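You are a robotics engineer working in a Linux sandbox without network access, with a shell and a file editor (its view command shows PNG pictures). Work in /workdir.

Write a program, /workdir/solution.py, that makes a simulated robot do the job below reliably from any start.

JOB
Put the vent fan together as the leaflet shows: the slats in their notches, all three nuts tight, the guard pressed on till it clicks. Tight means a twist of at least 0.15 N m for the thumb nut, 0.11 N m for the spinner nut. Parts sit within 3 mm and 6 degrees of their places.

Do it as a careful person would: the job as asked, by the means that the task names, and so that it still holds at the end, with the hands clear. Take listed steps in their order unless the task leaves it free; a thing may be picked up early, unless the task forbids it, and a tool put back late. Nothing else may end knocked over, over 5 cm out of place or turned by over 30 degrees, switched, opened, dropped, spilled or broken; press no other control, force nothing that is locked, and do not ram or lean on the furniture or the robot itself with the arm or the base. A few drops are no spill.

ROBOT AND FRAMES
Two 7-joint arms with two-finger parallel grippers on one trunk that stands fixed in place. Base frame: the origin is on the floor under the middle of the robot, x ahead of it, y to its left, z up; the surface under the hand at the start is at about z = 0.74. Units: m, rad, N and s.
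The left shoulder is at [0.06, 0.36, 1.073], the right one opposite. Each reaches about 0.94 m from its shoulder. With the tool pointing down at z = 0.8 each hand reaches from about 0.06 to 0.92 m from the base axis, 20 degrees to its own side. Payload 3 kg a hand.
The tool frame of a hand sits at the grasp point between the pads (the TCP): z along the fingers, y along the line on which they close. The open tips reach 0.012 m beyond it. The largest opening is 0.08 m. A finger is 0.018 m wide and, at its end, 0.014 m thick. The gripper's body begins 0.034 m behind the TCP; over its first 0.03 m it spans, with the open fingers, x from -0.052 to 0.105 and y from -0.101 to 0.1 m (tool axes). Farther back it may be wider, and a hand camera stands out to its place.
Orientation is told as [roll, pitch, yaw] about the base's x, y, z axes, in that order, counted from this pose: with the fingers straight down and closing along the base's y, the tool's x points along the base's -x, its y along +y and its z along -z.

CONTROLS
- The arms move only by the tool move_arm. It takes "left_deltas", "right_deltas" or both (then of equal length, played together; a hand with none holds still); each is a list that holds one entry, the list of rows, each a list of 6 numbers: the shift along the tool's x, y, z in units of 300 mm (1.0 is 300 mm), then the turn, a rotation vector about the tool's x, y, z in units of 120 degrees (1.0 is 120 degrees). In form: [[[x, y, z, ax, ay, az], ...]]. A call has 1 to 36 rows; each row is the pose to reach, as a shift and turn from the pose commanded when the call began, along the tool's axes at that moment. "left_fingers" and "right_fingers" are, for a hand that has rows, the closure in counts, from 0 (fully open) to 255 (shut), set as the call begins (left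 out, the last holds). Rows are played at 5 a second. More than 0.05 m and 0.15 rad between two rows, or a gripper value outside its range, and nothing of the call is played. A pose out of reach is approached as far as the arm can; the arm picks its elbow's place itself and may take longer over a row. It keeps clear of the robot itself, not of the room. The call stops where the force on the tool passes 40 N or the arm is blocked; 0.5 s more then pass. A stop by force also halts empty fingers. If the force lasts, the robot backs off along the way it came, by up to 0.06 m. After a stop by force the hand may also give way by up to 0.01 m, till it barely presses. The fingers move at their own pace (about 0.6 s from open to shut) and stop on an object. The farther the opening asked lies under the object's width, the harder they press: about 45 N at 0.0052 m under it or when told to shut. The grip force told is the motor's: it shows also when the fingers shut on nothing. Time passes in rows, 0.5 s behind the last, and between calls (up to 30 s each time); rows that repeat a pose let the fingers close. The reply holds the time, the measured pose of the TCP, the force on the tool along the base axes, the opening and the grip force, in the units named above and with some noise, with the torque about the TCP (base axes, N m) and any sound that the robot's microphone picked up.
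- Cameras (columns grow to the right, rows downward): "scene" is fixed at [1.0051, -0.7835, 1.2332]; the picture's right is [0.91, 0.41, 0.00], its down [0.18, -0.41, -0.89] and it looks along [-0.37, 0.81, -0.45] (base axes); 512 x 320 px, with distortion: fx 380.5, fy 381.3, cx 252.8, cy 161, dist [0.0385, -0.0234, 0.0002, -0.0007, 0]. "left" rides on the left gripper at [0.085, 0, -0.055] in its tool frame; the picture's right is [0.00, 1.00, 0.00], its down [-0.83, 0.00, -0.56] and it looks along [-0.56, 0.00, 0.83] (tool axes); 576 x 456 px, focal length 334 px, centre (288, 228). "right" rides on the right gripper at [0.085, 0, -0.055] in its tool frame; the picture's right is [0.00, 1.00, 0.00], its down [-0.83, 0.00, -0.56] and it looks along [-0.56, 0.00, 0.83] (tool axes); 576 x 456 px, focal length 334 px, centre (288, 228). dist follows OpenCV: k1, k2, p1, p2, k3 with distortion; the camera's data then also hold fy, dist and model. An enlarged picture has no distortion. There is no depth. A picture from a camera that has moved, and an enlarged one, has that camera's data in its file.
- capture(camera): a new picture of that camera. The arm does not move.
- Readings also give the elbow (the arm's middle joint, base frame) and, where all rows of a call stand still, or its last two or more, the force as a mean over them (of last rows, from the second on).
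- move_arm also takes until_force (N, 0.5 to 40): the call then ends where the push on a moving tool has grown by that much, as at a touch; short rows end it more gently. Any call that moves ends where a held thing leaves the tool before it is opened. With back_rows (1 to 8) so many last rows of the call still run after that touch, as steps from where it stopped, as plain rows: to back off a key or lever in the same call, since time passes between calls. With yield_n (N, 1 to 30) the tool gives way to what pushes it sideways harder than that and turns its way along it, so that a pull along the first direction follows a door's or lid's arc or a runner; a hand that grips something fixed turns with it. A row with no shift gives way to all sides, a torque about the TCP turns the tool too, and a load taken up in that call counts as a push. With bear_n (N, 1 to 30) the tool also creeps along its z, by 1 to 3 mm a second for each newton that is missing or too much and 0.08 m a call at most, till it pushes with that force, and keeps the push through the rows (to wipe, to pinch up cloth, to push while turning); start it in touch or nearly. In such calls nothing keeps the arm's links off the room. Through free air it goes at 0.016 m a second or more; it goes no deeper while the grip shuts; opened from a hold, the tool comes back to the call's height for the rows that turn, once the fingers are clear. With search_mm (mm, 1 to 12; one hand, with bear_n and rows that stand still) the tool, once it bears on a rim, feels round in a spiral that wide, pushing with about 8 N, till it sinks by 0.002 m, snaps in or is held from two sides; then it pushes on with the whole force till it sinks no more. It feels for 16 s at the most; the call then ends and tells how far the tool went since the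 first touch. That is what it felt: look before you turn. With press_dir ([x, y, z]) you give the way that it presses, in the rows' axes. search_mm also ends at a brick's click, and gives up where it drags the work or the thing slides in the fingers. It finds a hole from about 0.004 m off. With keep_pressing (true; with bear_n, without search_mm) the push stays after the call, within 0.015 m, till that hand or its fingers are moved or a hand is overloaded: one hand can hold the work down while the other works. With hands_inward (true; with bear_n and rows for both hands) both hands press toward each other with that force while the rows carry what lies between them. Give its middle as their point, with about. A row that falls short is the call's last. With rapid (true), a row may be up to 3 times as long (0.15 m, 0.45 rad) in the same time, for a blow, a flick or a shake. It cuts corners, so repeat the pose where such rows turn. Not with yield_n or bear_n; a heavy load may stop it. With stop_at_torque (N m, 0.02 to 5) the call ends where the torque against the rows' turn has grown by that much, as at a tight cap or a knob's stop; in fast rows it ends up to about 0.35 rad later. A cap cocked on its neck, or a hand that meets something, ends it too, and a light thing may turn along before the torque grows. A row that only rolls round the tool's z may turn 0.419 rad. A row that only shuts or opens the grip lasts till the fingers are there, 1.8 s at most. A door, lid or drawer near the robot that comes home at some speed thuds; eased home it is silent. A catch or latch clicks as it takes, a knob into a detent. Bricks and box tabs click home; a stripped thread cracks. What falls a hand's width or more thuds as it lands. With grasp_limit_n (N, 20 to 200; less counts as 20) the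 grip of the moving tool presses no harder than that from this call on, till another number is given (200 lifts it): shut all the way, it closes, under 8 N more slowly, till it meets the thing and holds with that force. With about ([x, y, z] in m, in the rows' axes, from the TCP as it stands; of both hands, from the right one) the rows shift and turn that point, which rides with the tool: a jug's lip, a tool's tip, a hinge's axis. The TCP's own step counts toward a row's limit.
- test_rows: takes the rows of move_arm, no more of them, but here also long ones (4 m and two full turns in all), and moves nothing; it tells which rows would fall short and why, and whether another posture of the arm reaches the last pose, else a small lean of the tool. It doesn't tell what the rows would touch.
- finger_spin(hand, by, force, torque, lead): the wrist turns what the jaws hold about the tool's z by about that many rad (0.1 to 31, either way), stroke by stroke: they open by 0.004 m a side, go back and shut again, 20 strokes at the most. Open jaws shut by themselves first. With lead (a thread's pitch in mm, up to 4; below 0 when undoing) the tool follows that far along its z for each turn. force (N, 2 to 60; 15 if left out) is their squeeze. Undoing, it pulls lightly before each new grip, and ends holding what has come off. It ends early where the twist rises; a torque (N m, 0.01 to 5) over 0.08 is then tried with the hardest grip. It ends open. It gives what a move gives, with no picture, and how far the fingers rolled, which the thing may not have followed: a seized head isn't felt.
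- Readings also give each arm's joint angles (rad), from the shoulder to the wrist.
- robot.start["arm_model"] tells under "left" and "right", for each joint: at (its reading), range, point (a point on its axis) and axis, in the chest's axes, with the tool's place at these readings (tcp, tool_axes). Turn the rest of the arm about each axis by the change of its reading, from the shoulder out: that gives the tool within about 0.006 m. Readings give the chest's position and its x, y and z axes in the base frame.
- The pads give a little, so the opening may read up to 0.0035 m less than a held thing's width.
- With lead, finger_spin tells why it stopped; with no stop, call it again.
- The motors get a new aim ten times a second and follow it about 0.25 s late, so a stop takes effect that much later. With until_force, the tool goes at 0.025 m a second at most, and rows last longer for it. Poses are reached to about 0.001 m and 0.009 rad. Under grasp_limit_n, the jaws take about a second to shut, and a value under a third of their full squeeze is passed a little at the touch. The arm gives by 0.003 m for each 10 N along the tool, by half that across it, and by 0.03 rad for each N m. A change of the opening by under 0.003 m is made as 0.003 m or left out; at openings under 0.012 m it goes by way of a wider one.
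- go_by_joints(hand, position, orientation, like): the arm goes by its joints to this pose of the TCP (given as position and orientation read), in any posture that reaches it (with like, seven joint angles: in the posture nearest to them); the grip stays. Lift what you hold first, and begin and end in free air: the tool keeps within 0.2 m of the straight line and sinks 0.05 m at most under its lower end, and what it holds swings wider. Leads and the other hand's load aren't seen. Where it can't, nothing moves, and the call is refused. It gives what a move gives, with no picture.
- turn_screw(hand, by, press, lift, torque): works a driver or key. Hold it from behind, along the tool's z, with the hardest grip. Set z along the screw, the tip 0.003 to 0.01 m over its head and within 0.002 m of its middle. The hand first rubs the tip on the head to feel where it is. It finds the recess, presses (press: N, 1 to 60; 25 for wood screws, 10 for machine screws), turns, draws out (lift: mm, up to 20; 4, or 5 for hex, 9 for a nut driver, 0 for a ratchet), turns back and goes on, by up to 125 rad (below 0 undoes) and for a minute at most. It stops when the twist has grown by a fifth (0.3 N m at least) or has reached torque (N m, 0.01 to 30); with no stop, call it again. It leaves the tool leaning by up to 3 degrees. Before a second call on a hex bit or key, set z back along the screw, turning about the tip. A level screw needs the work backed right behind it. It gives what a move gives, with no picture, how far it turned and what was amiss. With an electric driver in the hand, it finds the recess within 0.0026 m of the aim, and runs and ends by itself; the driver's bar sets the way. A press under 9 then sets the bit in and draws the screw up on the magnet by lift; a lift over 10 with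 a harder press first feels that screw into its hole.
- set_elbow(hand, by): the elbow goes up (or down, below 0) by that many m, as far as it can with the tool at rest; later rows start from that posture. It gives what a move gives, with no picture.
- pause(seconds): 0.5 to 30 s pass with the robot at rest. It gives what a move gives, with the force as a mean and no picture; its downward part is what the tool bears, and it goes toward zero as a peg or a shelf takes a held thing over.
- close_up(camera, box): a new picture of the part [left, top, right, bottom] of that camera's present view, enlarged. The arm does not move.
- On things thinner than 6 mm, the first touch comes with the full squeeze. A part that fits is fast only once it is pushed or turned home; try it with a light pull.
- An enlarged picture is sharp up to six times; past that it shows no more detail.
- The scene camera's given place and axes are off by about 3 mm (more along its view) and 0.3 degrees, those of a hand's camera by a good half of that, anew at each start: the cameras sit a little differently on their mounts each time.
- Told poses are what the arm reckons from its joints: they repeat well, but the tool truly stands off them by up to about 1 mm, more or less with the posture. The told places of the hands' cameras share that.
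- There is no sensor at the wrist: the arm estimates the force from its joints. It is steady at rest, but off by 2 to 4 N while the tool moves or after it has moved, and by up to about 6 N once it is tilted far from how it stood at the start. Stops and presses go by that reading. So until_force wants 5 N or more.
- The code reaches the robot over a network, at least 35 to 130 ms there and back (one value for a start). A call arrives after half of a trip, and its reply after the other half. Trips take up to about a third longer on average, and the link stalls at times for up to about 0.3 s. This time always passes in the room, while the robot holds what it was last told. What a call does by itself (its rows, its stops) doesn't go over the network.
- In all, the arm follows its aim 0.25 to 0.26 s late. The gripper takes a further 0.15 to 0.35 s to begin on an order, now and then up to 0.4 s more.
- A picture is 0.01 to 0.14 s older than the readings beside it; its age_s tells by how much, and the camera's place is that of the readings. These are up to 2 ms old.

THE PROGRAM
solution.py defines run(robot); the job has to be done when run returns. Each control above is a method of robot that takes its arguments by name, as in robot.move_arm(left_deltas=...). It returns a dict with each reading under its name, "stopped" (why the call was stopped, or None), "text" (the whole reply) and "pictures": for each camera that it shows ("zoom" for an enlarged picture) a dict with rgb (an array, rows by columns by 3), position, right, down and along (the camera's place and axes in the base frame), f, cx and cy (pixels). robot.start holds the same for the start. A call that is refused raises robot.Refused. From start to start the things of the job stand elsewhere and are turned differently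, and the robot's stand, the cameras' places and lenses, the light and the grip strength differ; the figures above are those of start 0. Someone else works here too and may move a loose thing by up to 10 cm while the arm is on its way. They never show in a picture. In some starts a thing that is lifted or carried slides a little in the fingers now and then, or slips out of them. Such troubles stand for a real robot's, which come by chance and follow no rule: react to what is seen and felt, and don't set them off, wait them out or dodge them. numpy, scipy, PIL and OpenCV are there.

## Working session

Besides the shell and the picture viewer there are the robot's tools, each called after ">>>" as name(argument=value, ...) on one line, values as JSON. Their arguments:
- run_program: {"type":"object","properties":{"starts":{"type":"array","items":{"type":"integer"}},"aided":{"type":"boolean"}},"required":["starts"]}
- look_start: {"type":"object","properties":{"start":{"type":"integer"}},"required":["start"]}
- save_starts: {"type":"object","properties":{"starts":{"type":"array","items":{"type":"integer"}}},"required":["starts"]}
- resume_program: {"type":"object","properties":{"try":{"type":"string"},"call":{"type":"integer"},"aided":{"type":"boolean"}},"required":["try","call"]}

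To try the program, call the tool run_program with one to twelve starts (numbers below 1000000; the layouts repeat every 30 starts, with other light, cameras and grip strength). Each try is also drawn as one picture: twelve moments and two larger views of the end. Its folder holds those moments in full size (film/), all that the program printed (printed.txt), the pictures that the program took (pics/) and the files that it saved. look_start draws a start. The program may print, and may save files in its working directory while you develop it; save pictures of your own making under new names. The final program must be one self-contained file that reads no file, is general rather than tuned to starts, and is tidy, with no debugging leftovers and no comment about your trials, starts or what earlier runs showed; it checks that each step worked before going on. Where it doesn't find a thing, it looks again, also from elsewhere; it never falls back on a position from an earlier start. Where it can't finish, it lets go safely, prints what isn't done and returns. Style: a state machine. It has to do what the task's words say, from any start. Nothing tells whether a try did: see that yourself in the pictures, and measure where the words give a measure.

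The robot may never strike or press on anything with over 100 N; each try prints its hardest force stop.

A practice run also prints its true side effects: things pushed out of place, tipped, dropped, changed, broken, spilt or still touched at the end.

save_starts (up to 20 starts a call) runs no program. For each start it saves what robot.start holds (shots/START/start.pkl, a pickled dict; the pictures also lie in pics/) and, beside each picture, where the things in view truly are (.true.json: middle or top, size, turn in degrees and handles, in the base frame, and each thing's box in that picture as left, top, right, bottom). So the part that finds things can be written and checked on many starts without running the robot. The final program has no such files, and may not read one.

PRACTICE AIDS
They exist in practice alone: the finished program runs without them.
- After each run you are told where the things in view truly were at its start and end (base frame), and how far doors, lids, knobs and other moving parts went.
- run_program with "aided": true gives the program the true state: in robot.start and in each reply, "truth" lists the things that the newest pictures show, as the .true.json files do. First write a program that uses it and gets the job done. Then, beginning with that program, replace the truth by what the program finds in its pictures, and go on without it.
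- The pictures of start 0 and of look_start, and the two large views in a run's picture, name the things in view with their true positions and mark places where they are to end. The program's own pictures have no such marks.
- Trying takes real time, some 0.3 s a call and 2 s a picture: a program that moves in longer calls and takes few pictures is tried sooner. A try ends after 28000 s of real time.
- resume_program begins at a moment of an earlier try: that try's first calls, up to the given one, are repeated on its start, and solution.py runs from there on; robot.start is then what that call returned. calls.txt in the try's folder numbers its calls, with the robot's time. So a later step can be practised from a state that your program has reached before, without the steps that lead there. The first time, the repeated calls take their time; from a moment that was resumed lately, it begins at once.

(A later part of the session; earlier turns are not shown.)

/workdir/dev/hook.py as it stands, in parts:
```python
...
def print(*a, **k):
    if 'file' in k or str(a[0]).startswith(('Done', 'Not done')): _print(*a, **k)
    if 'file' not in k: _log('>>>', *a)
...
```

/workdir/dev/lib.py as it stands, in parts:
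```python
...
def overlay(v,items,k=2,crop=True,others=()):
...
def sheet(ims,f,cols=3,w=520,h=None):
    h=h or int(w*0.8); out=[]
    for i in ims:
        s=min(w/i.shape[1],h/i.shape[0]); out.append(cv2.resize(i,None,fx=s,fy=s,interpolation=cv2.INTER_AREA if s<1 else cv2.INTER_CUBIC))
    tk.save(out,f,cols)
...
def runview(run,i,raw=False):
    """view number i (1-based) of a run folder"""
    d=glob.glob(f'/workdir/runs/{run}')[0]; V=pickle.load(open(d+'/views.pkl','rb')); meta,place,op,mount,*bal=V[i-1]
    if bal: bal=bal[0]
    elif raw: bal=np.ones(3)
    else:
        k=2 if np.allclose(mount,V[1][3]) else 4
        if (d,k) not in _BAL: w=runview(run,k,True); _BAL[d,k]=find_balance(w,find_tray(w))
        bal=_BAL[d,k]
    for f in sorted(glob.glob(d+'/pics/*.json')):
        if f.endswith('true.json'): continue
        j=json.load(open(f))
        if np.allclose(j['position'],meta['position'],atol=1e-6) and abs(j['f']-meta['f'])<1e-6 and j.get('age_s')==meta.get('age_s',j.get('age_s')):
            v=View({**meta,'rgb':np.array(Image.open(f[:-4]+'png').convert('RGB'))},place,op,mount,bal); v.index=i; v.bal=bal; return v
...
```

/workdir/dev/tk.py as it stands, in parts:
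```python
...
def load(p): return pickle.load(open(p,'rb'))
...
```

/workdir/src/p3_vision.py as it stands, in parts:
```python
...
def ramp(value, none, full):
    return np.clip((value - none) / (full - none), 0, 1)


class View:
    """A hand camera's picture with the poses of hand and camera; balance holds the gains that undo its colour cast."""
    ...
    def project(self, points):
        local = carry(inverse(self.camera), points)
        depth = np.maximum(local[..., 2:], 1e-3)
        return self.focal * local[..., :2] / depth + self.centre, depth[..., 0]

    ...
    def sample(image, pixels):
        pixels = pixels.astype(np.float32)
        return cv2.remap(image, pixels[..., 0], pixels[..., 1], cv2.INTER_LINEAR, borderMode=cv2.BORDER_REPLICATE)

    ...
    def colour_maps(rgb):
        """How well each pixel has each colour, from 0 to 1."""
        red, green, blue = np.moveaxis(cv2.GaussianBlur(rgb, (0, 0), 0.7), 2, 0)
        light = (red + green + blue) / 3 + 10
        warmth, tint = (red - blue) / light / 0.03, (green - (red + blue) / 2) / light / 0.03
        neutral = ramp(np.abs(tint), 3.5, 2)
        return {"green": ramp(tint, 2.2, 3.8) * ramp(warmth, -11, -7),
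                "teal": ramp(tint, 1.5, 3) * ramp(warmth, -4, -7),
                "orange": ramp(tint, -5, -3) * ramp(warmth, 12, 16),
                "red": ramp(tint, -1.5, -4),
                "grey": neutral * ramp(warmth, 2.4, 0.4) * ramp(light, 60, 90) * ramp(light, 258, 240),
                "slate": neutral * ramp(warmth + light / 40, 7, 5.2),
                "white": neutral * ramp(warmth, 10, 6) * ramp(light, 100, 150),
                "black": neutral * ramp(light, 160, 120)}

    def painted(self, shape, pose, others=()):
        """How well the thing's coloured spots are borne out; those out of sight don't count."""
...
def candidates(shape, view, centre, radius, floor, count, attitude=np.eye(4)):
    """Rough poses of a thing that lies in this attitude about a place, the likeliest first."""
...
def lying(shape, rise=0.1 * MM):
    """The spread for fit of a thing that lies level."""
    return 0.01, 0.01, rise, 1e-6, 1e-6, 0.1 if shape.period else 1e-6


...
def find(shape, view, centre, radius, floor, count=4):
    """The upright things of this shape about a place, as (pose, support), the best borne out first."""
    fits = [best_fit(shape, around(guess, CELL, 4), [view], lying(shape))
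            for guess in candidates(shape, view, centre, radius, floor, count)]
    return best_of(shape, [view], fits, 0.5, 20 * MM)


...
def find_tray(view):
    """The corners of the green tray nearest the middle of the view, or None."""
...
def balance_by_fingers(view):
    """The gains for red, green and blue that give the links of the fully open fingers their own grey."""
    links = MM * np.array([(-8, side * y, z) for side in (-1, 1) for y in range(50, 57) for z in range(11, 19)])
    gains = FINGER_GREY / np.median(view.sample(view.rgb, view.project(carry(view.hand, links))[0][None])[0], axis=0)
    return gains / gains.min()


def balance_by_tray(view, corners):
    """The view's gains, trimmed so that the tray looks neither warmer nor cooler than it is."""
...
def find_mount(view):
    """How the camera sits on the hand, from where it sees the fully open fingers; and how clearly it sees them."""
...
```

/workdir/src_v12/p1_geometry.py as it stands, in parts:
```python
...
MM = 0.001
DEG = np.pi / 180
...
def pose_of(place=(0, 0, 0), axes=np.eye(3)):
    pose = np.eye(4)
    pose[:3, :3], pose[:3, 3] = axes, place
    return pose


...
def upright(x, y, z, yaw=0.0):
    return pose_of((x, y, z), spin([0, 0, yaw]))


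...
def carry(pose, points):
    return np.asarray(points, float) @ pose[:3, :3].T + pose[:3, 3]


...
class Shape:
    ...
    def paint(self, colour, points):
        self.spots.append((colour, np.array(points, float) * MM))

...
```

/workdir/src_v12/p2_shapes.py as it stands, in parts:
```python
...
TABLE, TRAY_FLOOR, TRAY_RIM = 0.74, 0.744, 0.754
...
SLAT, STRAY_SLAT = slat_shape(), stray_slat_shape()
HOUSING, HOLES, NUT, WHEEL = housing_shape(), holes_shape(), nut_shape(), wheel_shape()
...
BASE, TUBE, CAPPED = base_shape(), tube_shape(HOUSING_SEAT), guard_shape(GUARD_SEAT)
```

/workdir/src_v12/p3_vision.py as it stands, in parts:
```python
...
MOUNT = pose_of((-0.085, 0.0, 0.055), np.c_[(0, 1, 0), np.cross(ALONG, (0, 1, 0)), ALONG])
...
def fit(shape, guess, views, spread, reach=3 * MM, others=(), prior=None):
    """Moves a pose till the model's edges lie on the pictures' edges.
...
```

```bash
cd /workdir && cat > dev/b401.py <<'E'
exec(open('/workdir/dev/lib.py').read())
ims=[]
for s,h in (('401','left'),('1031','left'),('32','left'),('1029','left'),('1021','right'),('1088','left')):
    st=pickle.load(open(f'/workdir/shots/{s}/start.pkl','rb'))
    mk=lambda m,b: View(st['pictures'][h],st[h+'_position'],.08,m,b)
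    m,cl=find_mount(mk(MOUNT,np.ones(3))); b=balance_by_fingers(mk(m,np.ones(3))); v=mk(m,b); t=find_tray(v)
    if t is not None: v=mk(m,balance_by_tray(v,t))
    ims.append(np.uint8(np.minimum(v.rgb*v.balance,255)))
    print(s,t is not None,v.balance.round(2))
    for th in json.load(open(f'/workdir/shots/{s}/pics/000_{h}.true.json'))['things']:
        if th['name']=='louvre slat' and h=='left':
            c=np.array(th['centre'][:2]); C=candidates(SLAT,v,c,0.03,TRAY_FLOOR,2)
            T,q=fit(SLAT,upright(*c,TRAY_FLOOR,(th['yaw']+180)*DEG)@pose_of((0,-8.5*MM,0)),[v],lying(SLAT))
            px=v.project(carry(T,SLAT.spots[0][1]))[0]
            print('   ',len(C),round(q,2),round(v.painted(SLAT,T),2),v.sample(v.rgb,px[None])[0].mean(0).round())
sheet(ims,'/workdir/pics/b401.png',3,480)
E
python dev/b401.py
```

```text
401 True [1.43 1.14 1.  ]
    2 0.53 0.44 [ 94. 138. 149.]
    2 0.61 0.4 [119. 167. 177.]
    2 0.57 0.41 [118. 166. 177.]
    2 0.61 0.4 [118. 165. 176.]
1031 True [1.   1.   1.06]
    2 0.94 0.05 [250. 252. 250.]
    2 0.97 0.01 [252. 253. 252.]
    2 0.96 0.05 [250. 252. 250.]
    2 0.97 0.33 [242. 244. 242.]
32 True [1.   1.01 1.05]
    2 0.99 0.0 [255. 255. 255.]
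    2 0.98 0.0 [255. 255. 255.]
    2 0.98 0.0 [255. 255. 255.]
    2 0.99 0.0 [254. 255. 255.]
1029 True [1.   1.03 1.04]
    2 0.92 1.0 [101. 101. 103.]
    2 0.98 1.0 [ 99.  99. 100.]
    2 0.98 1.0 [92. 92. 94.]
    2 0.92 1.0 [86. 86. 88.]
1021 True [1.   1.   1.01]
1088 True [1.   1.21 1.36]
    2 0.98 1.0 [153. 134. 126.]
    2 0.97 1.0 [153. 135. 126.]
    2 1.0 1.0 [152. 134. 124.]
    2 1.0 1.0 [147. 129. 120.]
```

View /workdir/pics/b401.png

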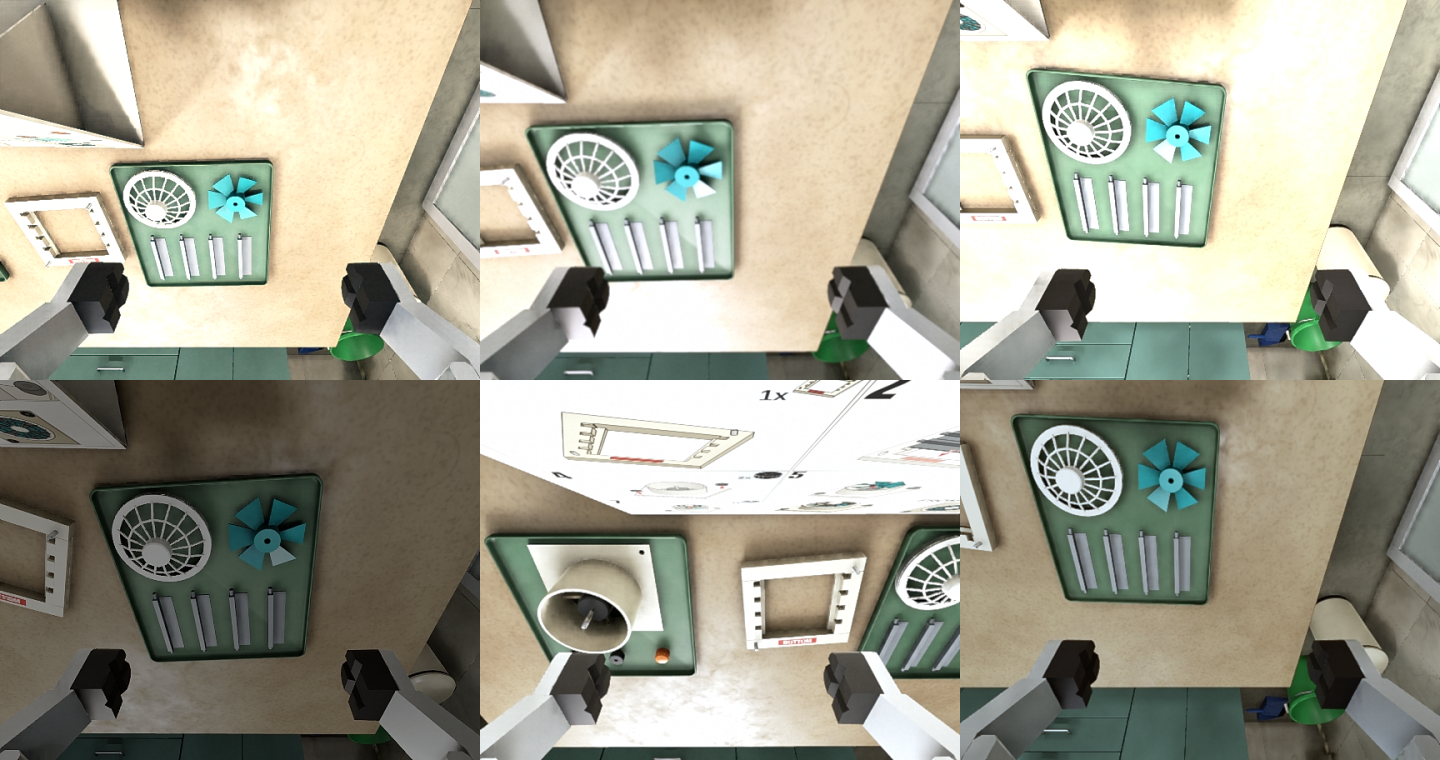

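```bash
cd /workdir && cat > dev/greytest.py <<'E'
exec(open('/workdir/dev/lib.py').read())
import re
D=list(pickle.load(open('/workdir/dev/cast.pkl','rb')))+[p.split('/')[-1] for p in sorted(glob.glob('/workdir/runs/054_*'))]
part=int(sys.argv[1])
def grey(v,top):
    red, green, blue = np.moveaxis(cv2.GaussianBlur(np.float32(np.minimum(v.rgb*v.bal,255)), (0, 0), 0.7), 2, 0)
    light = (red + green + blue) / 3 + 10
    warmth, tint = (red - blue) / light / 0.03, (green - (red + blue) / 2) / light / 0.03
    return np.float32(ramp(np.abs(tint), 3.5, 2) * ramp(warmth, 2.4, 0.4) * ramp(light, 60, 90) * ramp(light, top, 240))
n=0
for run in D[part::2]:
    L=open(f'/workdir/runs/{run}/log.txt').read()
    I=sorted({int(i) for i in re.findall(r'find SLAT v=(\d+)',L)})
    for i in I[::3][:2]:
        v=runview(run,i); c=v.hand[:2,3]+(0.05,0); out=[]
        for top in (258,290):
            v.colours['grey']=grey(v,top)
            out.append([(tuple(np.round(T[:2,3]*1e3).astype(int).tolist()),round(float(q),2)) for T,q in find(SLAT,v,c,0.24,TRAY_FLOOR,12) if q>0.68])
        n+=1
        if len(out[0])!=len(out[1]): print(run,i,out[0],'|',out[1],flush=True)
print(n)
E
(OMP_NUM_THREADS=1 python dev/greytest.py 0 > /tmp/c0.txt 2>&1 & OMP_NUM_THREADS=1 python dev/greytest.py 1 > /tmp/c1.txt 2>&1 & wait); cat /tmp/c0.txt /tmp/c1.txt
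```

```text
74
043_start121 31 [((758, 359), 1.0)] | [((758, 359), 1.0), ((662, 51), 0.82)]
74
```

```bash
cd /workdir && grep -n "fit FRAME\|work" runs/043_start121/log.txt | sed -n 8,10p | cut -c1-140; sed -i 's/ramp(light, 258, 240)/ramp(light, 290, 240)/' src/p3_vision.py && sed -i 's/find_balance(w,find_tray(w))/balance_by_tray(w,find_tray(w))/' dev/lib.py && rm -rf src_v13 && cp -r src src_v13 && ./build.sh final && cp solution.py solution_final_v13.py && awk 'length>120' solution.py | head; ./build.sh dev
```

```text
171:   fit FRAME v=[22] 661.7 17.6 739.5 0.0 -0.0 -44.2 q=1.00 moved=[ 0.5 -0.4 -0.9]
176:   fit FRAME v=[23] 661.7 17.7 739.5 0.0 -0.0 -44.2 q=1.00 moved=[-0.   0.1  0. ]
208:   fit FRAME v=[28] 661.8 17.6 740.4 0.0 -0.0 -44.2 q=0.94 moved=[ 0.1 -0.1  0.9]
1625 solution.py
1703 solution.py
```

>>> run_program(starts=[401,1029,1021,1031,1088,1078,1122,1106,32,1095])

```text
start 401: the program ran to its end; ended at 1330 s after 846 calls; force stops 0; side effects: none; picture: runs/063_start401/film.png
truly, at the start (base frame, m): louvre frame middle [0.691, 0.044, 0.755], turned 95.0 degrees; louvre slat middle [0.764, 0.204, 0.749], turned -178.0 degrees; louvre slat middle [0.763, 0.259, 0.749], turned -178.0 degrees; louvre slat middle [0.761, 0.314, 0.749], turned -178.0 degrees; louvre slat middle [0.759, 0.369, 0.749], turned -178.0 degrees; motor housing middle [0.642, -0.256, 0.78], turned 90.0 degrees; fan wheel middle [0.612, 0.35, 0.755], turned 92.0 degrees; thumb nut middle [0.775, -0.331, 0.752], turned 90.0 degrees; thumb nut middle [0.775, -0.261, 0.752], turned 90.0 degrees; spinner nut middle [0.775, -0.186, 0.753], turned 90.0 degrees; finger guard middle [0.616, 0.222, 0.765], turned 92.0 degrees; fan leaflet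 middle [0.422, 0.002, 0.873], turned 89.0 degrees; fan housing tray middle [0.69, -0.256, 0.747], turned 90.0 degrees; slat tray middle [0.694, 0.284, 0.747], turned 92.0 degrees
truly, at the end (base frame, m): louvre frame middle [0.658, 0.005, 0.755], turned -161.0 degrees; louvre slat middle [0.645, 0.045, 0.751], turned -162.0 degrees; louvre slat middle [0.654, 0.017, 0.751], turned -161.0 degrees; louvre slat middle [0.663, -0.009, 0.751], turned -162.0 degrees; louvre slat middle [0.672, -0.035, 0.751], turned -161.0 degrees; motor housing middle [0.659, 0.006, 0.792], turned -161.0 degrees; fan wheel middle [0.659, 0.006, 0.807], turned 67.0 degrees; thumb nut middle [0.617, -0.078, 0.768], turned 73.0 degrees; thumb nut middle [0.7, 0.089, 0.768], turned -108.0 degrees; spinner nut middle [0.659, 0.006, 0.827], turned 159.0 degrees; finger guard middle [0.659, 0.006, 0.835], turned 96.0 degrees; slat tray middle [0.694, 0.284, 0.747], turned 92.0 degrees; fan housing tray middle [0.69, -0.256, 0.747], turned 90.0 degrees
Done.

start 1029: the program ran to its end; ended at 1085 s after 733 calls; force stops 0; side effects: none; picture: runs/063_start1029/film.png
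truly, at the start (base frame, m): louvre frame middle [0.593, -0.04, 0.755], turned 68.0 degrees; louvre slat middle [0.72, 0.157, 0.749], turned -176.0 degrees; louvre slat middle [0.717, 0.212, 0.749], turned -176.0 degrees; louvre slat middle [0.713, 0.267, 0.749], turned -176.0 degrees; louvre slat middle [0.709, 0.322, 0.749], turned -176.0 degrees; motor housing middle [0.585, -0.301, 0.78], turned 90.0 degrees; fan wheel middle [0.563, 0.298, 0.755], turned 94.0 degrees; thumb nut middle [0.717, -0.377, 0.752], turned 90.0 degrees; thumb nut middle [0.718, -0.307, 0.752], turned 90.0 degrees; spinner nut middle [0.718, -0.232, 0.753], turned 90.0 degrees; finger guard middle [0.571, 0.171, 0.765], turned 94.0 degrees; slat tray middle [0.647, 0.236, 0.747], turned 94.0 degrees; fan leaflet middle [0.366, -0.061, 0.873], turned 89.0 degrees; fan housing tray middle [0.633, -0.301, 0.747], turned 90.0 degrees
truly, at the end (base frame, m): louvre frame middle [0.603, -0.041, 0.755], turned -150.0 degrees; louvre slat middle [0.582, -0.006, 0.751], turned -150.0 degrees; louvre slat middle [0.596, -0.03, 0.751], turned -150.0 degrees; louvre slat middle [0.61, -0.054, 0.751], turned -150.0 degrees; louvre slat middle [0.624, -0.078, 0.751], turned -150.0 degrees; motor housing middle [0.603, -0.041, 0.792], turned -150.0 degrees; fan wheel middle [0.603, -0.04, 0.807], turned 81.0 degrees; thumb nut middle [0.58, -0.131, 0.768], turned 78.0 degrees; thumb nut middle [0.627, 0.049, 0.768], turned -94.0 degrees; spinner nut middle [0.603, -0.041, 0.827], turned 157.0 degrees; finger guard middle [0.603, -0.041, 0.835], turned 94.0 degrees; fan housing tray middle [0.633, -0.301, 0.747], turned 90.0 degrees; slat tray middle [0.647, 0.236, 0.747], turned 94.0 degrees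; fan leaflet middle [0.366, -0.061, 0.873], turned 89.0 degrees
Done.

start 1021: the program ran to its end; ended at 1027 s after 720 calls; force stops 0; side effects: none; picture: runs/063_start1021/film.png
truly, at the start (base frame, m): louvre frame middle [0.667, 0.037, 0.755], turned 96.0 degrees; louvre slat middle [0.758, 0.202, 0.749], turned 180.0 degrees; louvre slat middle [0.758, 0.257, 0.749], turned 180.0 degrees; louvre slat middle [0.758, 0.312, 0.749], turned 180.0 degrees; louvre slat middle [0.758, 0.367, 0.749], turned 180.0 degrees; motor housing middle [0.642, -0.245, 0.78], turned 90.0 degrees; fan wheel middle [0.61, 0.353, 0.755], turned 90.0 degrees; thumb nut middle [0.775, -0.32, 0.752], turned 90.0 degrees; thumb nut middle [0.775, -0.25, 0.752], turned 90.0 degrees; spinner nut middle [0.775, -0.175, 0.753], turned 90.0 degrees; finger guard middle [0.61, 0.225, 0.765], turned 90.0 degrees; fan leaflet middle [0.428, 0.026, 0.873], turned 90.0 degrees; fan housing tray middle [0.69, -0.245, 0.747], turned 90.0 degrees; slat tray middle [0.69, 0.285, 0.747], turned 90.0 degrees
truly, at the end (base frame, m): louvre frame middle [0.664, 0.016, 0.755], turned -159.0 degrees; louvre slat middle [0.648, 0.054, 0.751], turned -159.0 degrees; louvre slat middle [0.659, 0.028, 0.751], turned -159.0 degrees; louvre slat middle [0.669, 0.002, 0.751], turned -159.0 degrees; louvre slat middle [0.679, -0.025, 0.751], turned -159.0 degrees; motor housing middle [0.665, 0.016, 0.792], turned -159.0 degrees; fan wheel middle [0.665, 0.016, 0.807], turned 69.0 degrees; thumb nut middle [0.626, -0.07, 0.768], turned 69.0 degrees; thumb nut middle [0.702, 0.101, 0.768], turned -113.0 degrees; spinner nut middle [0.665, 0.016, 0.827], turned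 147.0 degrees; finger guard middle [0.665, 0.016, 0.835], turned 90.0 degrees; slat tray middle [0.69, 0.285, 0.747], turned 90.0 degrees; fan housing tray middle [0.69, -0.245, 0.747], turned 90.0 degrees
Done.

start 1031: the program ran to its end; ended at 1192 s after 776 calls; force stops 0; side effects: none; picture: runs/063_start1031/film.png
truly, at the start (base frame, m): louvre frame middle [0.691, 0.044, 0.755], turned 95.0 degrees; louvre slat middle [0.764, 0.204, 0.749], turned -178.0 degrees; louvre slat middle [0.763, 0.259, 0.749], turned -178.0 degrees; louvre slat middle [0.761, 0.314, 0.749], turned -178.0 degrees; louvre slat middle [0.759, 0.369, 0.749], turned -178.0 degrees; motor housing middle [0.642, -0.256, 0.78], turned 90.0 degrees; fan wheel middle [0.612, 0.35, 0.755], turned 92.0 degrees; thumb nut middle [0.775, -0.331, 0.752], turned 90.0 degrees; thumb nut middle [0.775, -0.261, 0.752], turned 90.0 degrees; spinner nut middle [0.775, -0.186, 0.753], turned 90.0 degrees; finger guard middle [0.616, 0.222, 0.765], turned 92.0 degrees; fan leaflet middle [0.422, 0.002, 0.873], turned 89.0 degrees; slat tray middle [0.694, 0.284, 0.747], turned 92.0 degrees; fan housing tray middle [0.69, -0.256, 0.747], turned 90.0 degrees
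truly, at the end (base frame, m): louvre frame middle [0.662, 0.005, 0.755], turned -163.0 degrees; louvre slat middle [0.649, 0.045, 0.751], turned -163.0 degrees; louvre slat middle [0.657, 0.018, 0.751], turned -163.0 degrees; louvre slat middle [0.674, -0.036, 0.751], turned -163.0 degrees; louvre slat middle [0.666, -0.009, 0.751], turned -163.0 degrees; motor housing middle [0.663, 0.005, 0.792], turned -163.0 degrees; fan wheel middle [0.663, 0.005, 0.807], turned 71.0 degrees; thumb nut middle [0.619, -0.077, 0.768], turned 68.0 degrees; thumb nut middle [0.706, 0.088, 0.768], turned -99.0 degrees; spinner nut middle [0.663, 0.005, 0.827], turned 143.0 degrees; finger guard middle [0.663, 0.005, 0.835], turned 95.0 degrees; slat tray middle [0.694, 0.286, 0.747], turned 92.0 degrees; fan housing tray middle [0.69, -0.256, 0.747], turned 90.0 degrees
Done.

start 1088: the program ran to its end; ended at 1090 s after 722 calls; force stops 0; side effects: none; picture: runs/063_start1088/film.png
truly, at the start (base frame, m): louvre frame middle [0.643, -0.039, 0.755], turned -9.0 degrees; louvre slat middle [0.762, 0.164, 0.749], turned 178.0 degrees; louvre slat middle [0.764, 0.219, 0.749], turned 178.0 degrees; louvre slat middle [0.766, 0.274, 0.749], turned 178.0 degrees; louvre slat middle [0.768, 0.329, 0.749], turned 178.0 degrees; motor housing middle [0.642, -0.295, 0.78], turned 90.0 degrees; fan wheel middle [0.62, 0.321, 0.755], turned 88.0 degrees; thumb nut middle [0.775, -0.37, 0.752], turned 90.0 degrees; thumb nut middle [0.775, -0.3, 0.752], turned 90.0 degrees; spinner nut middle [0.775, -0.225, 0.753], turned 90.0 degrees; finger guard middle [0.615, 0.193, 0.765], turned 88.0 degrees; fan leaflet middle [0.418, -0.046, 0.873], turned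 89.0 degrees; slat tray middle [0.697, 0.249, 0.747], turned 88.0 degrees; fan housing tray middle [0.69, -0.295, 0.747], turned 90.0 degrees
truly, at the end (base frame, m): louvre frame middle [0.653, -0.026, 0.755], turned -144.0 degrees; louvre slat middle [0.629, 0.007, 0.751], turned -144.0 degrees; louvre slat middle [0.646, -0.015, 0.751], turned -144.0 degrees; louvre slat middle [0.662, -0.038, 0.751], turned -144.0 degrees; louvre slat middle [0.679, -0.06, 0.751], turned -144.0 degrees; motor housing middle [0.653, -0.025, 0.792], turned -144.0 degrees; fan wheel middle [0.654, -0.025, 0.807], turned 80.0 degrees; thumb nut middle [0.638, -0.118, 0.768], turned 90.0 degrees; thumb nut middle [0.667, 0.066, 0.768], turned -91.0 degrees; spinner nut middle [0.653, -0.025, 0.827], turned 163.0 degrees; finger guard middle [0.653, -0.025, 0.835], turned 88.0 degrees; fan housing tray middle [0.69, -0.295, 0.747], turned 90.0 degrees; slat tray middle [0.697, 0.25, 0.747], turned 88.0 degrees; fan leaflet middle [0.418, -0.046, 0.873], turned 89.0 degrees
Done.

start 1078: the program ran to its end; ended at 1091 s after 731 calls; force stops 0; side effects: none; picture: runs/063_start1078/film.png
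truly, at the start (base frame, m): louvre frame middle [0.587, 0.069, 0.755], turned 66.0 degrees; louvre slat middle [0.718, 0.272, 0.749], turned -177.0 degrees; louvre slat middle [0.715, 0.327, 0.749], turned -177.0 degrees; louvre slat middle [0.712, 0.382, 0.749], turned -177.0 degrees; louvre slat middle [0.709, 0.437, 0.749], turned -177.0 degrees; motor housing middle [0.592, -0.195, 0.78], turned 90.0 degrees; fan wheel middle [0.562, 0.415, 0.755], turned 93.0 degrees; thumb nut middle [0.725, -0.27, 0.752], turned 90.0 degrees; thumb nut middle [0.725, -0.2, 0.752], turned 90.0 degrees; spinner nut middle [0.725, -0.125, 0.753], turned 90.0 degrees; finger guard middle [0.569, 0.287, 0.765], turned 93.0 degrees; fan leaflet middle [0.37, 0.07, 0.873], turned 90.0 degrees; slat tray middle [0.646, 0.351, 0.747], turned 93.0 degrees; fan housing tray middle [0.64, -0.195, 0.747], turned 90.0 degrees
truly, at the end (base frame, m): louvre frame middle [0.609, 0.07, 0.755], turned -159.0 degrees; louvre slat middle [0.593, 0.109, 0.751], turned -159.0 degrees; louvre slat middle [0.603, 0.083, 0.751], turned -159.0 degrees; louvre slat middle [0.624, 0.03, 0.751], turned -159.0 degrees; louvre slat middle [0.613, 0.056, 0.751], turned -159.0 degrees; motor housing middle [0.609, 0.071, 0.792], turned -159.0 degrees; fan wheel middle [0.609, 0.071, 0.807], turned 71.0 degrees; thumb nut middle [0.57, -0.015, 0.768], turned 67.0 degrees; thumb nut middle [0.647, 0.155, 0.768], turned -105.0 degrees; spinner nut middle [0.609, 0.071, 0.827], turned 148.0 degrees; finger guard middle [0.609, 0.071, 0.835], turned 93.0 degrees; slat tray middle [0.646, 0.351, 0.747], turned 93.0 degrees; fan housing tray middle [0.64, -0.195, 0.747], turned 90.0 degrees; fan leaflet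 middle [0.37, 0.07, 0.873], turned 90.0 degrees
Done.

start 1122: the program ran to its end; ended at 1050 s after 708 calls; force stops 0; side effects: none; picture: runs/063_start1122/film.png
truly, at the start (base frame, m): louvre frame middle [0.735, -0.021, 0.755], turned 96.0 degrees; louvre slat middle [0.827, 0.163, 0.749], turned 180.0 degrees; louvre slat middle [0.827, 0.218, 0.749], turned 180.0 degrees; louvre slat middle [0.827, 0.273, 0.749], turned 180.0 degrees; louvre slat middle [0.827, 0.328, 0.749], turned 180.0 degrees; motor housing middle [0.69, -0.297, 0.78], turned 90.0 degrees; fan wheel middle [0.679, 0.315, 0.755], turned 90.0 degrees; thumb nut middle [0.823, -0.372, 0.752], turned 90.0 degrees; thumb nut middle [0.823, -0.302, 0.752], turned 90.0 degrees; spinner nut middle [0.823, -0.227, 0.753], turned 90.0 degrees; finger guard middle [0.679, 0.187, 0.765], turned 90.0 degrees; fan leaflet middle [0.467, -0.058, 0.873], turned 91.0 degrees; fan housing tray middle [0.738, -0.297, 0.747], turned 90.0 degrees; slat tray middle [0.759, 0.246, 0.747], turned 90.0 degrees
truly, at the end (base frame, m): louvre frame middle [0.7, -0.032, 0.755], turned -156.0 degrees; louvre slat middle [0.684, 0.007, 0.751], turned -156.0 degrees; louvre slat middle [0.695, -0.019, 0.751], turned -156.0 degrees; louvre slat middle [0.706, -0.045, 0.751], turned -156.0 degrees; louvre slat middle [0.717, -0.071, 0.751], turned -156.0 degrees; motor housing middle [0.7, -0.031, 0.792], turned -157.0 degrees; fan wheel middle [0.7, -0.031, 0.807], turned 70.0 degrees; thumb nut middle [0.667, -0.118, 0.768], turned 17.0 degrees; thumb nut middle [0.734, 0.055, 0.768], turned -100.0 degrees; spinner nut middle [0.7, -0.031, 0.827], turned 148.0 degrees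; finger guard middle [0.7, -0.031, 0.835], turned 90.0 degrees; fan housing tray middle [0.738, -0.297, 0.747], turned 90.0 degrees; slat tray middle [0.759, 0.246, 0.747], turned 90.0 degrees; fan leaflet middle [0.467, -0.058, 0.873], turned 91.0 degrees
Done.

start 1106: the program ran to its end; ended at 1017 s after 702 calls; force stops 0; side effects: none; picture: runs/063_start1106/film.png
truly, at the start (base frame, m): louvre frame middle [0.694, -0.069, 0.755], turned 93.0 degrees; louvre slat middle [0.76, 0.101, 0.749], turned 175.0 degrees; louvre slat middle [0.765, 0.156, 0.749], turned 175.0 degrees; louvre slat middle [0.769, 0.211, 0.749], turned 175.0 degrees; louvre slat middle [0.773, 0.265, 0.749], turned 175.0 degrees; motor housing middle [0.626, -0.361, 0.78], turned 90.0 degrees; fan wheel middle [0.625, 0.263, 0.755], turned 85.0 degrees; thumb nut middle [0.759, -0.436, 0.752], turned 90.0 degrees; thumb nut middle [0.759, -0.366, 0.752], turned 90.0 degrees; spinner nut middle [0.759, -0.291, 0.753], turned 90.0 degrees; finger guard middle [0.614, 0.136, 0.765], turned 85.0 degrees; fan housing tray middle [0.674, -0.361, 0.747], turned 90.0 degrees; fan leaflet middle [0.42, -0.08, 0.873], turned 90.0 degrees; slat tray middle [0.699, 0.189, 0.747], turned 85.0 degrees
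truly, at the end (base frame, m): louvre frame middle [0.66, -0.093, 0.755], turned -159.0 degrees; louvre slat middle [0.645, -0.054, 0.751], turned -159.0 degrees; louvre slat middle [0.655, -0.08, 0.751], turned -159.0 degrees; louvre slat middle [0.665, -0.107, 0.751], turned -159.0 degrees; louvre slat middle [0.675, -0.133, 0.751], turned -159.0 degrees; motor housing middle [0.66, -0.093, 0.792], turned -160.0 degrees; fan wheel middle [0.66, -0.092, 0.807], turned 57.0 degrees; thumb nut middle [0.621, -0.178, 0.768], turned 80.0 degrees; thumb nut middle [0.698, -0.008, 0.768], turned -111.0 degrees; spinner nut middle [0.66, -0.093, 0.827], turned 149.0 degrees; finger guard middle [0.66, -0.093, 0.835], turned 85.0 degrees; fan housing tray middle [0.674, -0.361, 0.747], turned 90.0 degrees; slat tray middle [0.699, 0.189, 0.747], turned 85.0 degrees; fan leaflet middle [0.42, -0.08, 0.873], turned 90.0 degrees
Done.

start 32: the program ran to its end; ended at 498 s after 319 calls; force stops 0; side effects: none; picture: runs/063_start32/film.png
truly, at the start (base frame, m): louvre frame middle [0.61, 0.02, 0.755], turned 90.0 degrees; louvre slat middle [0.657, 0.194, 0.749], turned 175.0 degrees; louvre slat middle [0.661, 0.249, 0.749], turned 175.0 degrees; louvre slat middle [0.666, 0.304, 0.749], turned 175.0 degrees; louvre slat middle [0.67, 0.359, 0.749], turned 175.0 degrees; motor housing middle [0.542, -0.245, 0.78], turned 90.0 degrees; fan wheel middle [0.522, 0.357, 0.755], turned 85.0 degrees; thumb nut middle [0.675, -0.32, 0.752], turned 90.0 degrees; thumb nut middle [0.675, -0.25, 0.752], turned 90.0 degrees; spinner nut middle [0.675, -0.175, 0.753], turned 90.0 degrees; finger guard middle [0.511, 0.229, 0.765], turned 85.0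 degrees; fan leaflet middle [0.309, -0.007, 0.873], turned 90.0 degrees; slat tray middle [0.596, 0.282, 0.747], turned 85.0 degrees; fan housing tray middle [0.59, -0.245, 0.747], turned 90.0 degrees
truly, at the end (base frame, m): louvre frame middle [0.541, 0.016, 0.755], turned 45.0 degrees; louvre slat middle [0.57, -0.015, 0.751], turned 45.0 degrees; louvre slat middle [0.551, 0.006, 0.751], turned 45.0 degrees; louvre slat middle [0.532, 0.026, 0.751], turned 45.0 degrees; louvre slat middle [0.511, 0.046, 0.751], turned 44.0 degrees; motor housing middle [0.541, 0.016, 0.792], turned 45.0 degrees; fan wheel middle [0.522, 0.357, 0.755], turned 85.0 degrees; thumb nut middle [0.675, -0.32, 0.752], turned 90.0 degrees; thumb nut middle [0.675, -0.25, 0.752], turned 90.0 degrees; spinner nut middle [0.675, -0.175, 0.753], turned 90.0 degrees; finger guard middle [0.511, 0.229, 0.765], turned 85.0 degrees; fan leaflet middle [0.309, -0.007, 0.873], turned 90.0 degrees; fan housing tray middle [0.59, -0.245, 0.747], turned 90.0 degrees; slat tray middle [0.596, 0.282, 0.747], turned 85.0 degrees
Not done: slats, housing, thumb_nut, wheel, spinner, guard, finish

start 1095: the program ran to its end; ended at 1042 s after 720 calls; force stops 0; side effects: none; picture: runs/063_start1095/film.png
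truly, at the start (base frame, m): louvre frame middle [0.567, 0.039, 0.755], turned 94.0 degrees; louvre slat middle [0.668, 0.208, 0.749], turned -178.0 degrees; louvre slat middle [0.667, 0.263, 0.749], turned -178.0 degrees; louvre slat middle [0.665, 0.318, 0.749], turned -178.0 degrees; louvre slat middle [0.664, 0.373, 0.749], turned -178.0 degrees; motor housing middle [0.537, -0.255, 0.78], turned 88.0 degrees; fan wheel middle [0.516, 0.354, 0.755], turned 92.0 degrees; thumb nut middle [0.667, -0.334, 0.752], turned 88.0 degrees; thumb nut middle [0.669, -0.264, 0.752], turned 88.0 degrees; spinner nut middle [0.672, -0.189, 0.753], turned 88.0 degrees; finger guard middle [0.52, 0.226, 0.765], turned 92.0 degrees; fan housing tray middle [0.585, -0.256, 0.747], turned 88.0 degrees; slat tray middle [0.598, 0.289, 0.747], turned 92.0 degrees; fan leaflet middle [0.315, 0.014, 0.873], turned 88.0 degrees
truly, at the end (base frame, m): louvre frame middle [0.551, 0.011, 0.755], turned -145.0 degrees; louvre slat middle [0.527, 0.045, 0.751], turned -145.0 degrees; louvre slat middle [0.543, 0.021, 0.751], turned -145.0 degrees; louvre slat middle [0.575, -0.025, 0.751], turned -145.0 degrees; motor housing middle [0.551, 0.011, 0.792], turned -145.0 degrees; fan wheel middle [0.551, 0.011, 0.807], turned 83.0 degrees; thumb nut middle [0.534, -0.081, 0.768], turned 83.0 degrees; thumb nut middle [0.567, 0.103, 0.768], turned -99.0 degrees; spinner nut middle [0.551, 0.011, 0.827], turned 156.0 degrees; finger guard middle [0.551, 0.011, 0.835], turned 91.0 degrees; slat tray middle [0.598, 0.289, 0.747], turned 92.0 degrees; fan housing tray middle [0.585, -0.256, 0.747], turned 88.0 degrees
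Done.
```

```bash
cd /workdir; python dev/dig.py 063 2>&1 | cut -c1-330; n=$(grep -n "== housing" runs/063_start32/log.txt | head -1 | cut -d: -f1); tail -n +$n runs/063_start32/log.txt | grep -v "move_a" | cut -c1-150 | head -70
```

```text
063_start32 survey: a tray is not in sight x5 | slats: slat doesn't go into its place | recover: left arm was stopped: held thing left tool | housing: housing doesn't sit on frame | slats: work is not in sight x7 | Not done: slats, housing, thumb_nut, wheel, spinner, guard, fini
063_start401 slats: slat has slid in fingers | recover: left arm was stopped: held thing left tool | slats: slat has slid in fingers | recover: left arm was stopped: held thing left tool | slats: slat has moved | slats: slat has slid in fingers | recover: left arm was stopped: held thing left tool | housing: housing has slid in 
063_start1021 Done.
063_start1029 thumb_nut: thumb nut has slid in fingers | Done.
063_start1031 slats: slat has slid in fingers | recover: left arm was stopped: held thing left tool | slats: slat has slid in fingers | slats: slat has moved | Done.
063_start1078 slats: slat has moved | Done.
063_start1088 housing: housing has slid in fingers | Done.
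063_start1095 slats: slat has moved | Done.
063_start1106 Done.
063_start1122 thumb_nut: thumb nut has moved | Done.
== housing
#228 PIC 90 {'camera': 'right'}
   fit FRAME v=[90] 541.1 16.0 739.3 -0.0 0.0 -45.1 q=1.00 moved=[-1.   1.9 -1.4]
#230 PIC 91 {'camera': 'right'}
   paint HOUSING v=91 541.1 -245.2 744.1 -0.0 0.0 0.1 m=1.00 q=0.81
   find HOUSING v=91 [541.1 -245.2 744.1 -0.0 0.0 0.1 q=0.81]
   find HOUSING v=91
   fit HOLES v=[91] 541.1 -245.2 744.1 -0.0 0.0 0.1 q=0.98 moved=[-0.  0. -0.]
   fit HOLES v=[91] 541.1 -245.2 744.1 0.0 0.0 90.1 q=0.00 moved=[0. 0. 0.]
#232 PIC 92 {'camera': 'right'}
   fit HOUSING v=[92] 541.9 -245.0 744.3 -0.0 0.0 0.0 q=0.79 moved=[0.8 0.2 0.2]
#234 PIC 93 {'camera': 'right'}
   fit HOUSING v=[93] 542.1 -244.8 744.6 -0.0 0.0 0.1 q=0.92 moved=[0.2 0.2 0.3]
   fit HOUSING v=[92, 93] 542.0 -244.9 744.6 -0.0 0.0 0.1 q=0.86 moved=[0.1 0.1 0.3]
#238 PIC 94 {'camera': 'right'}
   fit HOUSING v=[94] 542.4 -244.6 744.6 -0.1 0.0 0.1 q=0.85 moved=[-0.1  0.3  0. ]
#240 PIC 95 {'camera': 'right'}
   fit HOUSING v=[95] 540.9 15.7 775.2 -0.1 -0.1 -45.2 q=0.90 moved=[ 0. -0.  0.]
   fit HOUSING v=[95] 541.2 15.9 772.1 -0.0 -0.6 -45.3 q=0.42 moved=[ 0.3  0.1 -0.1]
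   fit HOUSING v=[95] 541.0 16.3 769.3 -0.3 -0.3 -45.3 q=0.40 moved=[0.2 0.6 0.1]
   fit HOUSING v=[95] 541.6 16.3 766.2 1.0 -0.1 -45.2 q=0.36 moved=[0.7 0.6 0. ]
#246 PIC 96 {'camera': 'right'}
   fit TUBE v=[96] 541.5 16.1 739.3 -0.0 0.0 -45.1 q=0.81 moved=[0.5 0.1 0. ]
   fit TUBE v=[96] 546.3 15.9 738.3 -0.0 0.0 -45.1 q=0.38 moved=[ 1.2 -0.1 -1.1]
   fit TUBE v=[96] 543.2 19.8 739.4 -0.0 0.0 -45.1 q=0.36 moved=[0.1 0.3 0.1]
   fit TUBE v=[96] 539.5 19.7 739.2 -0.0 0.0 -45.1 q=0.35 moved=[ 0.4  0.2 -0.2]
   fit TUBE v=[96] 536.9 16.7 739.7 -0.0 0.0 -45.1 q=0.30 moved=[-0.1  0.7  0.4]
   fit TUBE v=[96] 539.0 12.2 739.7 -0.0 0.0 -45.1 q=0.32 moved=[-0.1 -0.3  0.4]
   fit TUBE v=[96] 543.5 12.2 739.0 -0.0 0.0 -45.1 q=0.35 moved=[ 0.4 -0.3 -0.3]
   fit BASE v=[96] 541.3 15.7 739.5 0.0 -0.0 -45.1 q=0.94 moved=[-0.2 -0.4  0.1]
   fit HOUSING v=[96] 541.2 16.1 755.6 -0.0 0.0 -45.2 q=0.78 moved=[-0.3  0.1  0.1]
>>> housing: the housing doesn't sit on the frame
== recover
== retrieve
#248 PIC 97 {'camera': 'right'}
#250 PIC 98 {'camera': 'right'}
   askew HOUSING v=[97, 98]
#252 PIC 99 {'camera': 'right'}
#254 PIC 100 {'camera': 'right'}
   askew HOUSING v=[99, 100]
#256 PIC 101 {'camera': 'right'}
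#258 PIC 102 {'camera': 'right'}
   askew HOUSING v=[101, 102]
#260 PIC 103 {'camera': 'right'}
#262 PIC 104 {'camera': 'right'}
   askew HOUSING v=[103, 104]
== recover
== slats
#265 PIC 105 {'camera': 'left'}
   fit FRAME v=[105] 542.5 14.3 741.4 -0.0 -0.0 -45.3 q=0.47 moved=[ 1.2 -1.3  1.9]
   fit FRAME v=[105] 542.5 14.3 741.5 -0.0 -0.0 -45.3 q=0.48 moved=[-2.8 -1.3  2. ]
   fit FRAME v=[105] 542.3 16.9 740.7 -0.0 0.0 -43.5 q=0.28 moved=[-1.  -2.2  1.3]
   fit FRAME v=[105] 538.8 18.2 740.6 0.0 0.0 -45.3 q=0.34 moved=[-0.5 -0.9  1.1]
   fit FRAME v=[105] 537.0 14.9 739.1 0.0 -0.0 -46.0 q=0.25 moved=[-0.3 -0.8 -0.3]
   fit FRAME v=[105] 539.9 11.6 739.8 -0.0 -0.0 -45.4 q=0.32 moved=[ 0.6 -0.6  0.3]
   fit FRAME v=[105] 542.5 14.3 741.5 -0.0 -0.0 -45.3 q=0.47 moved=[-0.8  2.1  2. ]
#267 PIC 106 {'camera': 'left'}
   fit FRAME v=[106] 541.8 13.8 741.7 0.0 -0.0 -45.2 q=0.55 moved=[ 0.5 -1.8  2.3]
   fit FRAME v=[106] 541.8 13.8 741.8 0.0 -0.0 -45.2 q=0.56 moved=[-3.5 -1.8  2.3]
   fit FRAME v=[106] 542.8 19.0 740.7 0.0 -0.0 -45.1 q=0.20 moved=[-0.5 -0.1  1.2]
   fit FRAME v=[106] 537.1 18.6 741.4 0.0 -0.0 -45.1 q=0.39 moved=[-2.2 -0.5  1.9]
   fit FRAME v=[106] 538.4 17.4 741.5 0.0 -0.0 -45.1 q=0.33 moved=[1.1 1.7 2. ]
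   fit FRAME v=[106] 538.9 10.8 740.8 -0.0 -0.0 -45.3 q=0.39 moved=[-0.4 -1.4  1.4]
   fit FRAME v=[106] 541.8 13.8 741.8 0.0 -0.0 -45.2 q=0.56 moved=[-1.5  1.6  2.3]
#269 PIC 107 {'camera': 'left'}
   fit FRAME v=[107] 542.2 14.4 741.1 0.0 -0.0 -45.3 q=0.53 moved=[ 1.  -1.3  1.7]
   fit FRAME v=[107] 542.3 14.3 741.2 0.0 -0.0 -45.3 q=0.54 moved=[-3.  -1.3  1.7]
   fit FRAME v=[107] 543.5 20.2 740.0 0.0 -0.0 -45.8 q=0.30 moved=[0.2 1.1 0.5]
   fit FRAME v=[107] 537.9 18.7 741.4 0.0 -0.0 -45.1 q=0.40 moved=[-1.4 -0.4  1.9]
   fit FRAME v=[107] 539.1 17.5 741.0 0.0 -0.0 -45.3 q=0.40 moved=[1.8 1.9 1.5]
```

```bash
cd /workdir && cat > dev/g32.py <<'E'
exec(open('/workdir/dev/lib.py').read())
v=runview('063_start32',96); H=upright(541.2*MM,16.1*MM,755.6*MM,-45.2*DEG)
ims=[overlay(v,[(HOUSING,H)],3)]
for i in (2,3,7):
    v=runview('063_start32',i); ims+=[v.rgb,np.uint8(np.dstack([v.colours['green']*255]*3))] if i>2 else [v.rgb]
sheet(ims,'/workdir/pics/g32.png',3,520)
E
python dev/g32.py; grep -n "def housing_shape" -B2 -A42 src/p2_shapes.py; grep -h "fit HOUSING" runs/0[4-6]*/log.txt | awk '$6>754 && $6<757.5' | grep -o "q=[0-9.]*" | sort | uniq -c | tr '\n' ' '
```

```text
100-
101-
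102:def housing_shape():
103-    """Without its holes, which alone tell its corners apart."""
104-    shape = tube_shape(0, np.pi / 2)
105-    shape.rectangle(-77.1, 77.1, -77.1, 77.1, 4, wall=4)
106-    shape.circle(19.1, 40.5)
107-    shape.circle(2, 72)
108-    shape.box(-77, 77, -77, 77, 0, 4)
109-    shape.tube(21, 0, 39)
110-    shape.tube(3, 0, 71)
111-    return shape
112-
113-
114-def holes_shape():
115-    shape = Shape(1.0, np.pi)
116-    for side in (-1, 1):
117-        shape.circle(3.75, 4, x=side * STUD, y=-side * STUD)
118-    return shape
119-
120-
121-def base_shape():
122-    """What shows of the frame under the housing's plate and the thumb nuts."""
123-    shape = Shape(2.0, np.pi / 2)
124-    shape.rectangle(-80, 80, -80, 80, 16, wall=16)
125-    shape.box(-77, 77, -77, 77, 0, 20)
126-    for side in (-1, 1):
127-        shape.tube(12, 20, 37, x=side * STUD, y=-side * STUD)
128-    return shape
129-
130-
131-def nut_shape():
132-    shape = Shape(1.0, 0)
133-    shape.circle(11.4, 16.7)
134-    shape.circle(3.4, 17)
135-    shape.circle(11.4, 5)
136-    shape.tube(11.4, 5, 16.7)
137-    shape.paint("black", ring(7, 16.7, 8))
138-    return shape
139-
140-
141-def wheel_shape():
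142-    shape = Shape(1.5, 0)
143-    shape.circle(15.85, 21.6)
144-    shape.circle(3.55, 21.3)
      1 q=0.63       1 q=0.65       1 q=0.68       1 q=0.69       1 q=0.70       1 q=0.71       3 q=0.72       1 q=0.73       1 q=0.74       3 q=0.75       1 q=0.76       2 q=0.77       2 q=0.78       6 q=0.79       2 q=0.80       7 q=0.81       9 q=0.82       8 q=0.83       8 q=0.84      10 q=0.85       5 q=0.86      13 q=0.87      15 q=0.88       9 q=0.89       9 q=0.90       9 q=0.91       6 q=0.92       4 q=0.93       2 q=0.94       1 q=0.95       6 q=0.96       9 q=0.97      22 q=0.98      32 q=0.99       2 q=1.00 
```

View /workdir/pics/g32.png

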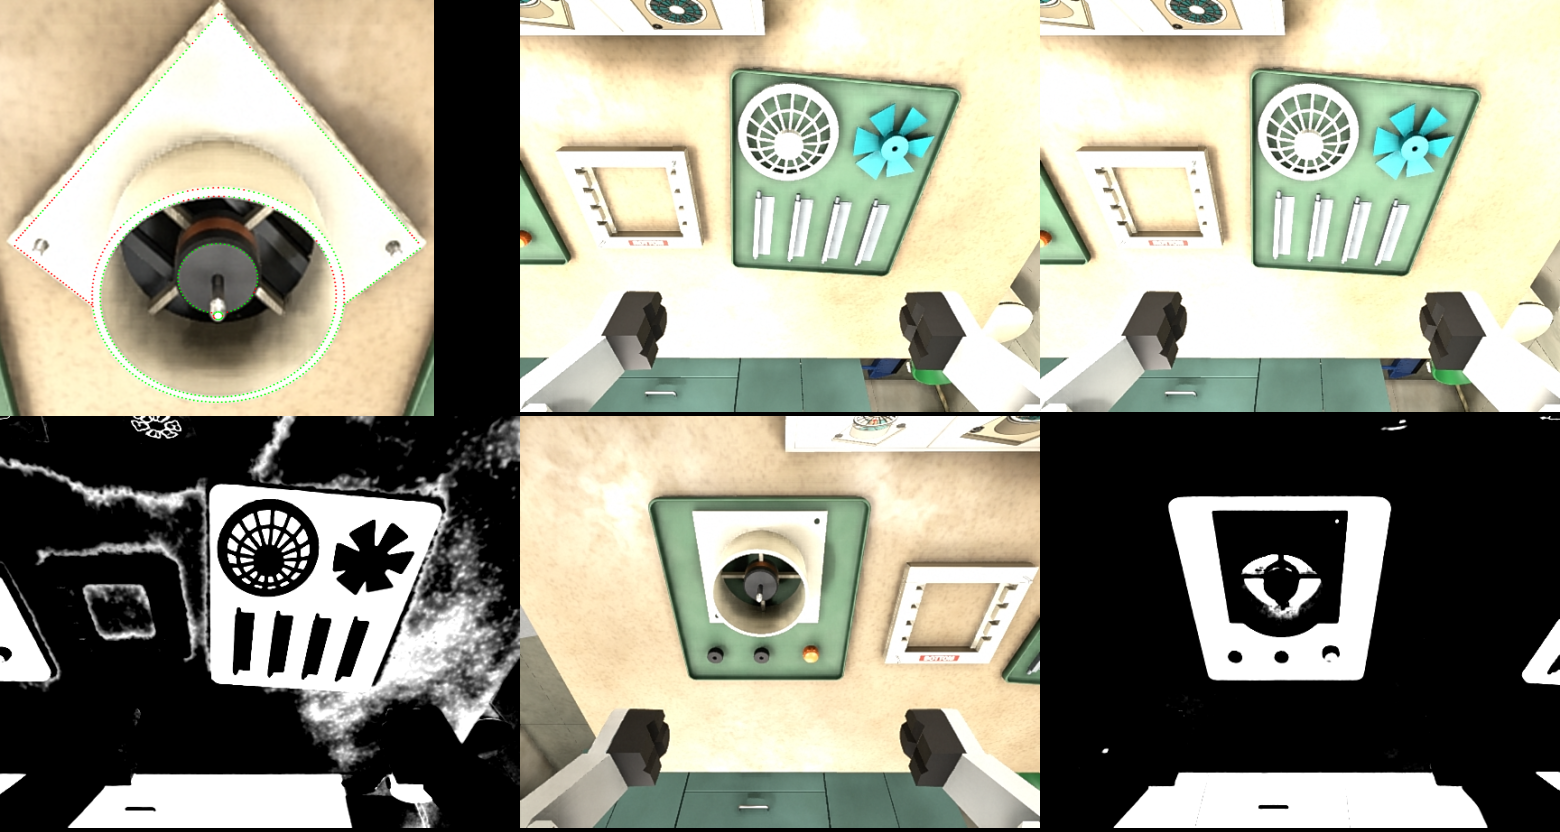

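```bash
cd /workdir && python - <<'E'
import glob,re,numpy as np
Q=[];S=[]
for f in sorted(glob.glob('/workdir/runs/0[4-6]*/log.txt')):
    L=open(f).read()
    for blk in re.findall(r'== housing\n(.*?)\n(?===)',L,re.S):
        m=re.findall(r'fit BASE[^\n]*\n(?:   paint[^\n]*\n)?   fit HOUSING[^\n]* q=([\d.]+)',blk)
        if m: Q.append((float(m[-1]),f.split('/')[3],'>>>' in blk))
    # setbacks per step
    step=None;c={}
    for l in L.splitlines():
        if l.startswith('== ') and l[3:] in ("survey","slats","housing","thumb_nut","wheel","spinner","guard"): step=l[3:]
        if l.startswith('>>>'): c[step]=c.get(step,0)+1
    if c and 'Done.' in L: S.append((max(c.values()),f.split('/')[3]))
print(len(Q),sorted(Q)[:10]); print(sorted(S)[-8:])
E
```

```text
78 [(0.78, '063_start32', True), (0.85, '045_start132', False), (0.91, '047_start100', False), (0.91, '048_start157', False), (0.93, '063_start1021', False), (0.94, '047_start79', False), (0.95, '063_start1088', False), (0.96, '045_start130', False), (0.96, '046_start151', False), (0.96, '048_start162', False)]
[(2, '048_start163'), (2, '051_start52'), (2, '054_start400'), (2, '054_start416'), (3, '047_start73'), (4, '063_start1031'), (7, '046_start49'), (7, '063_start401')]
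```

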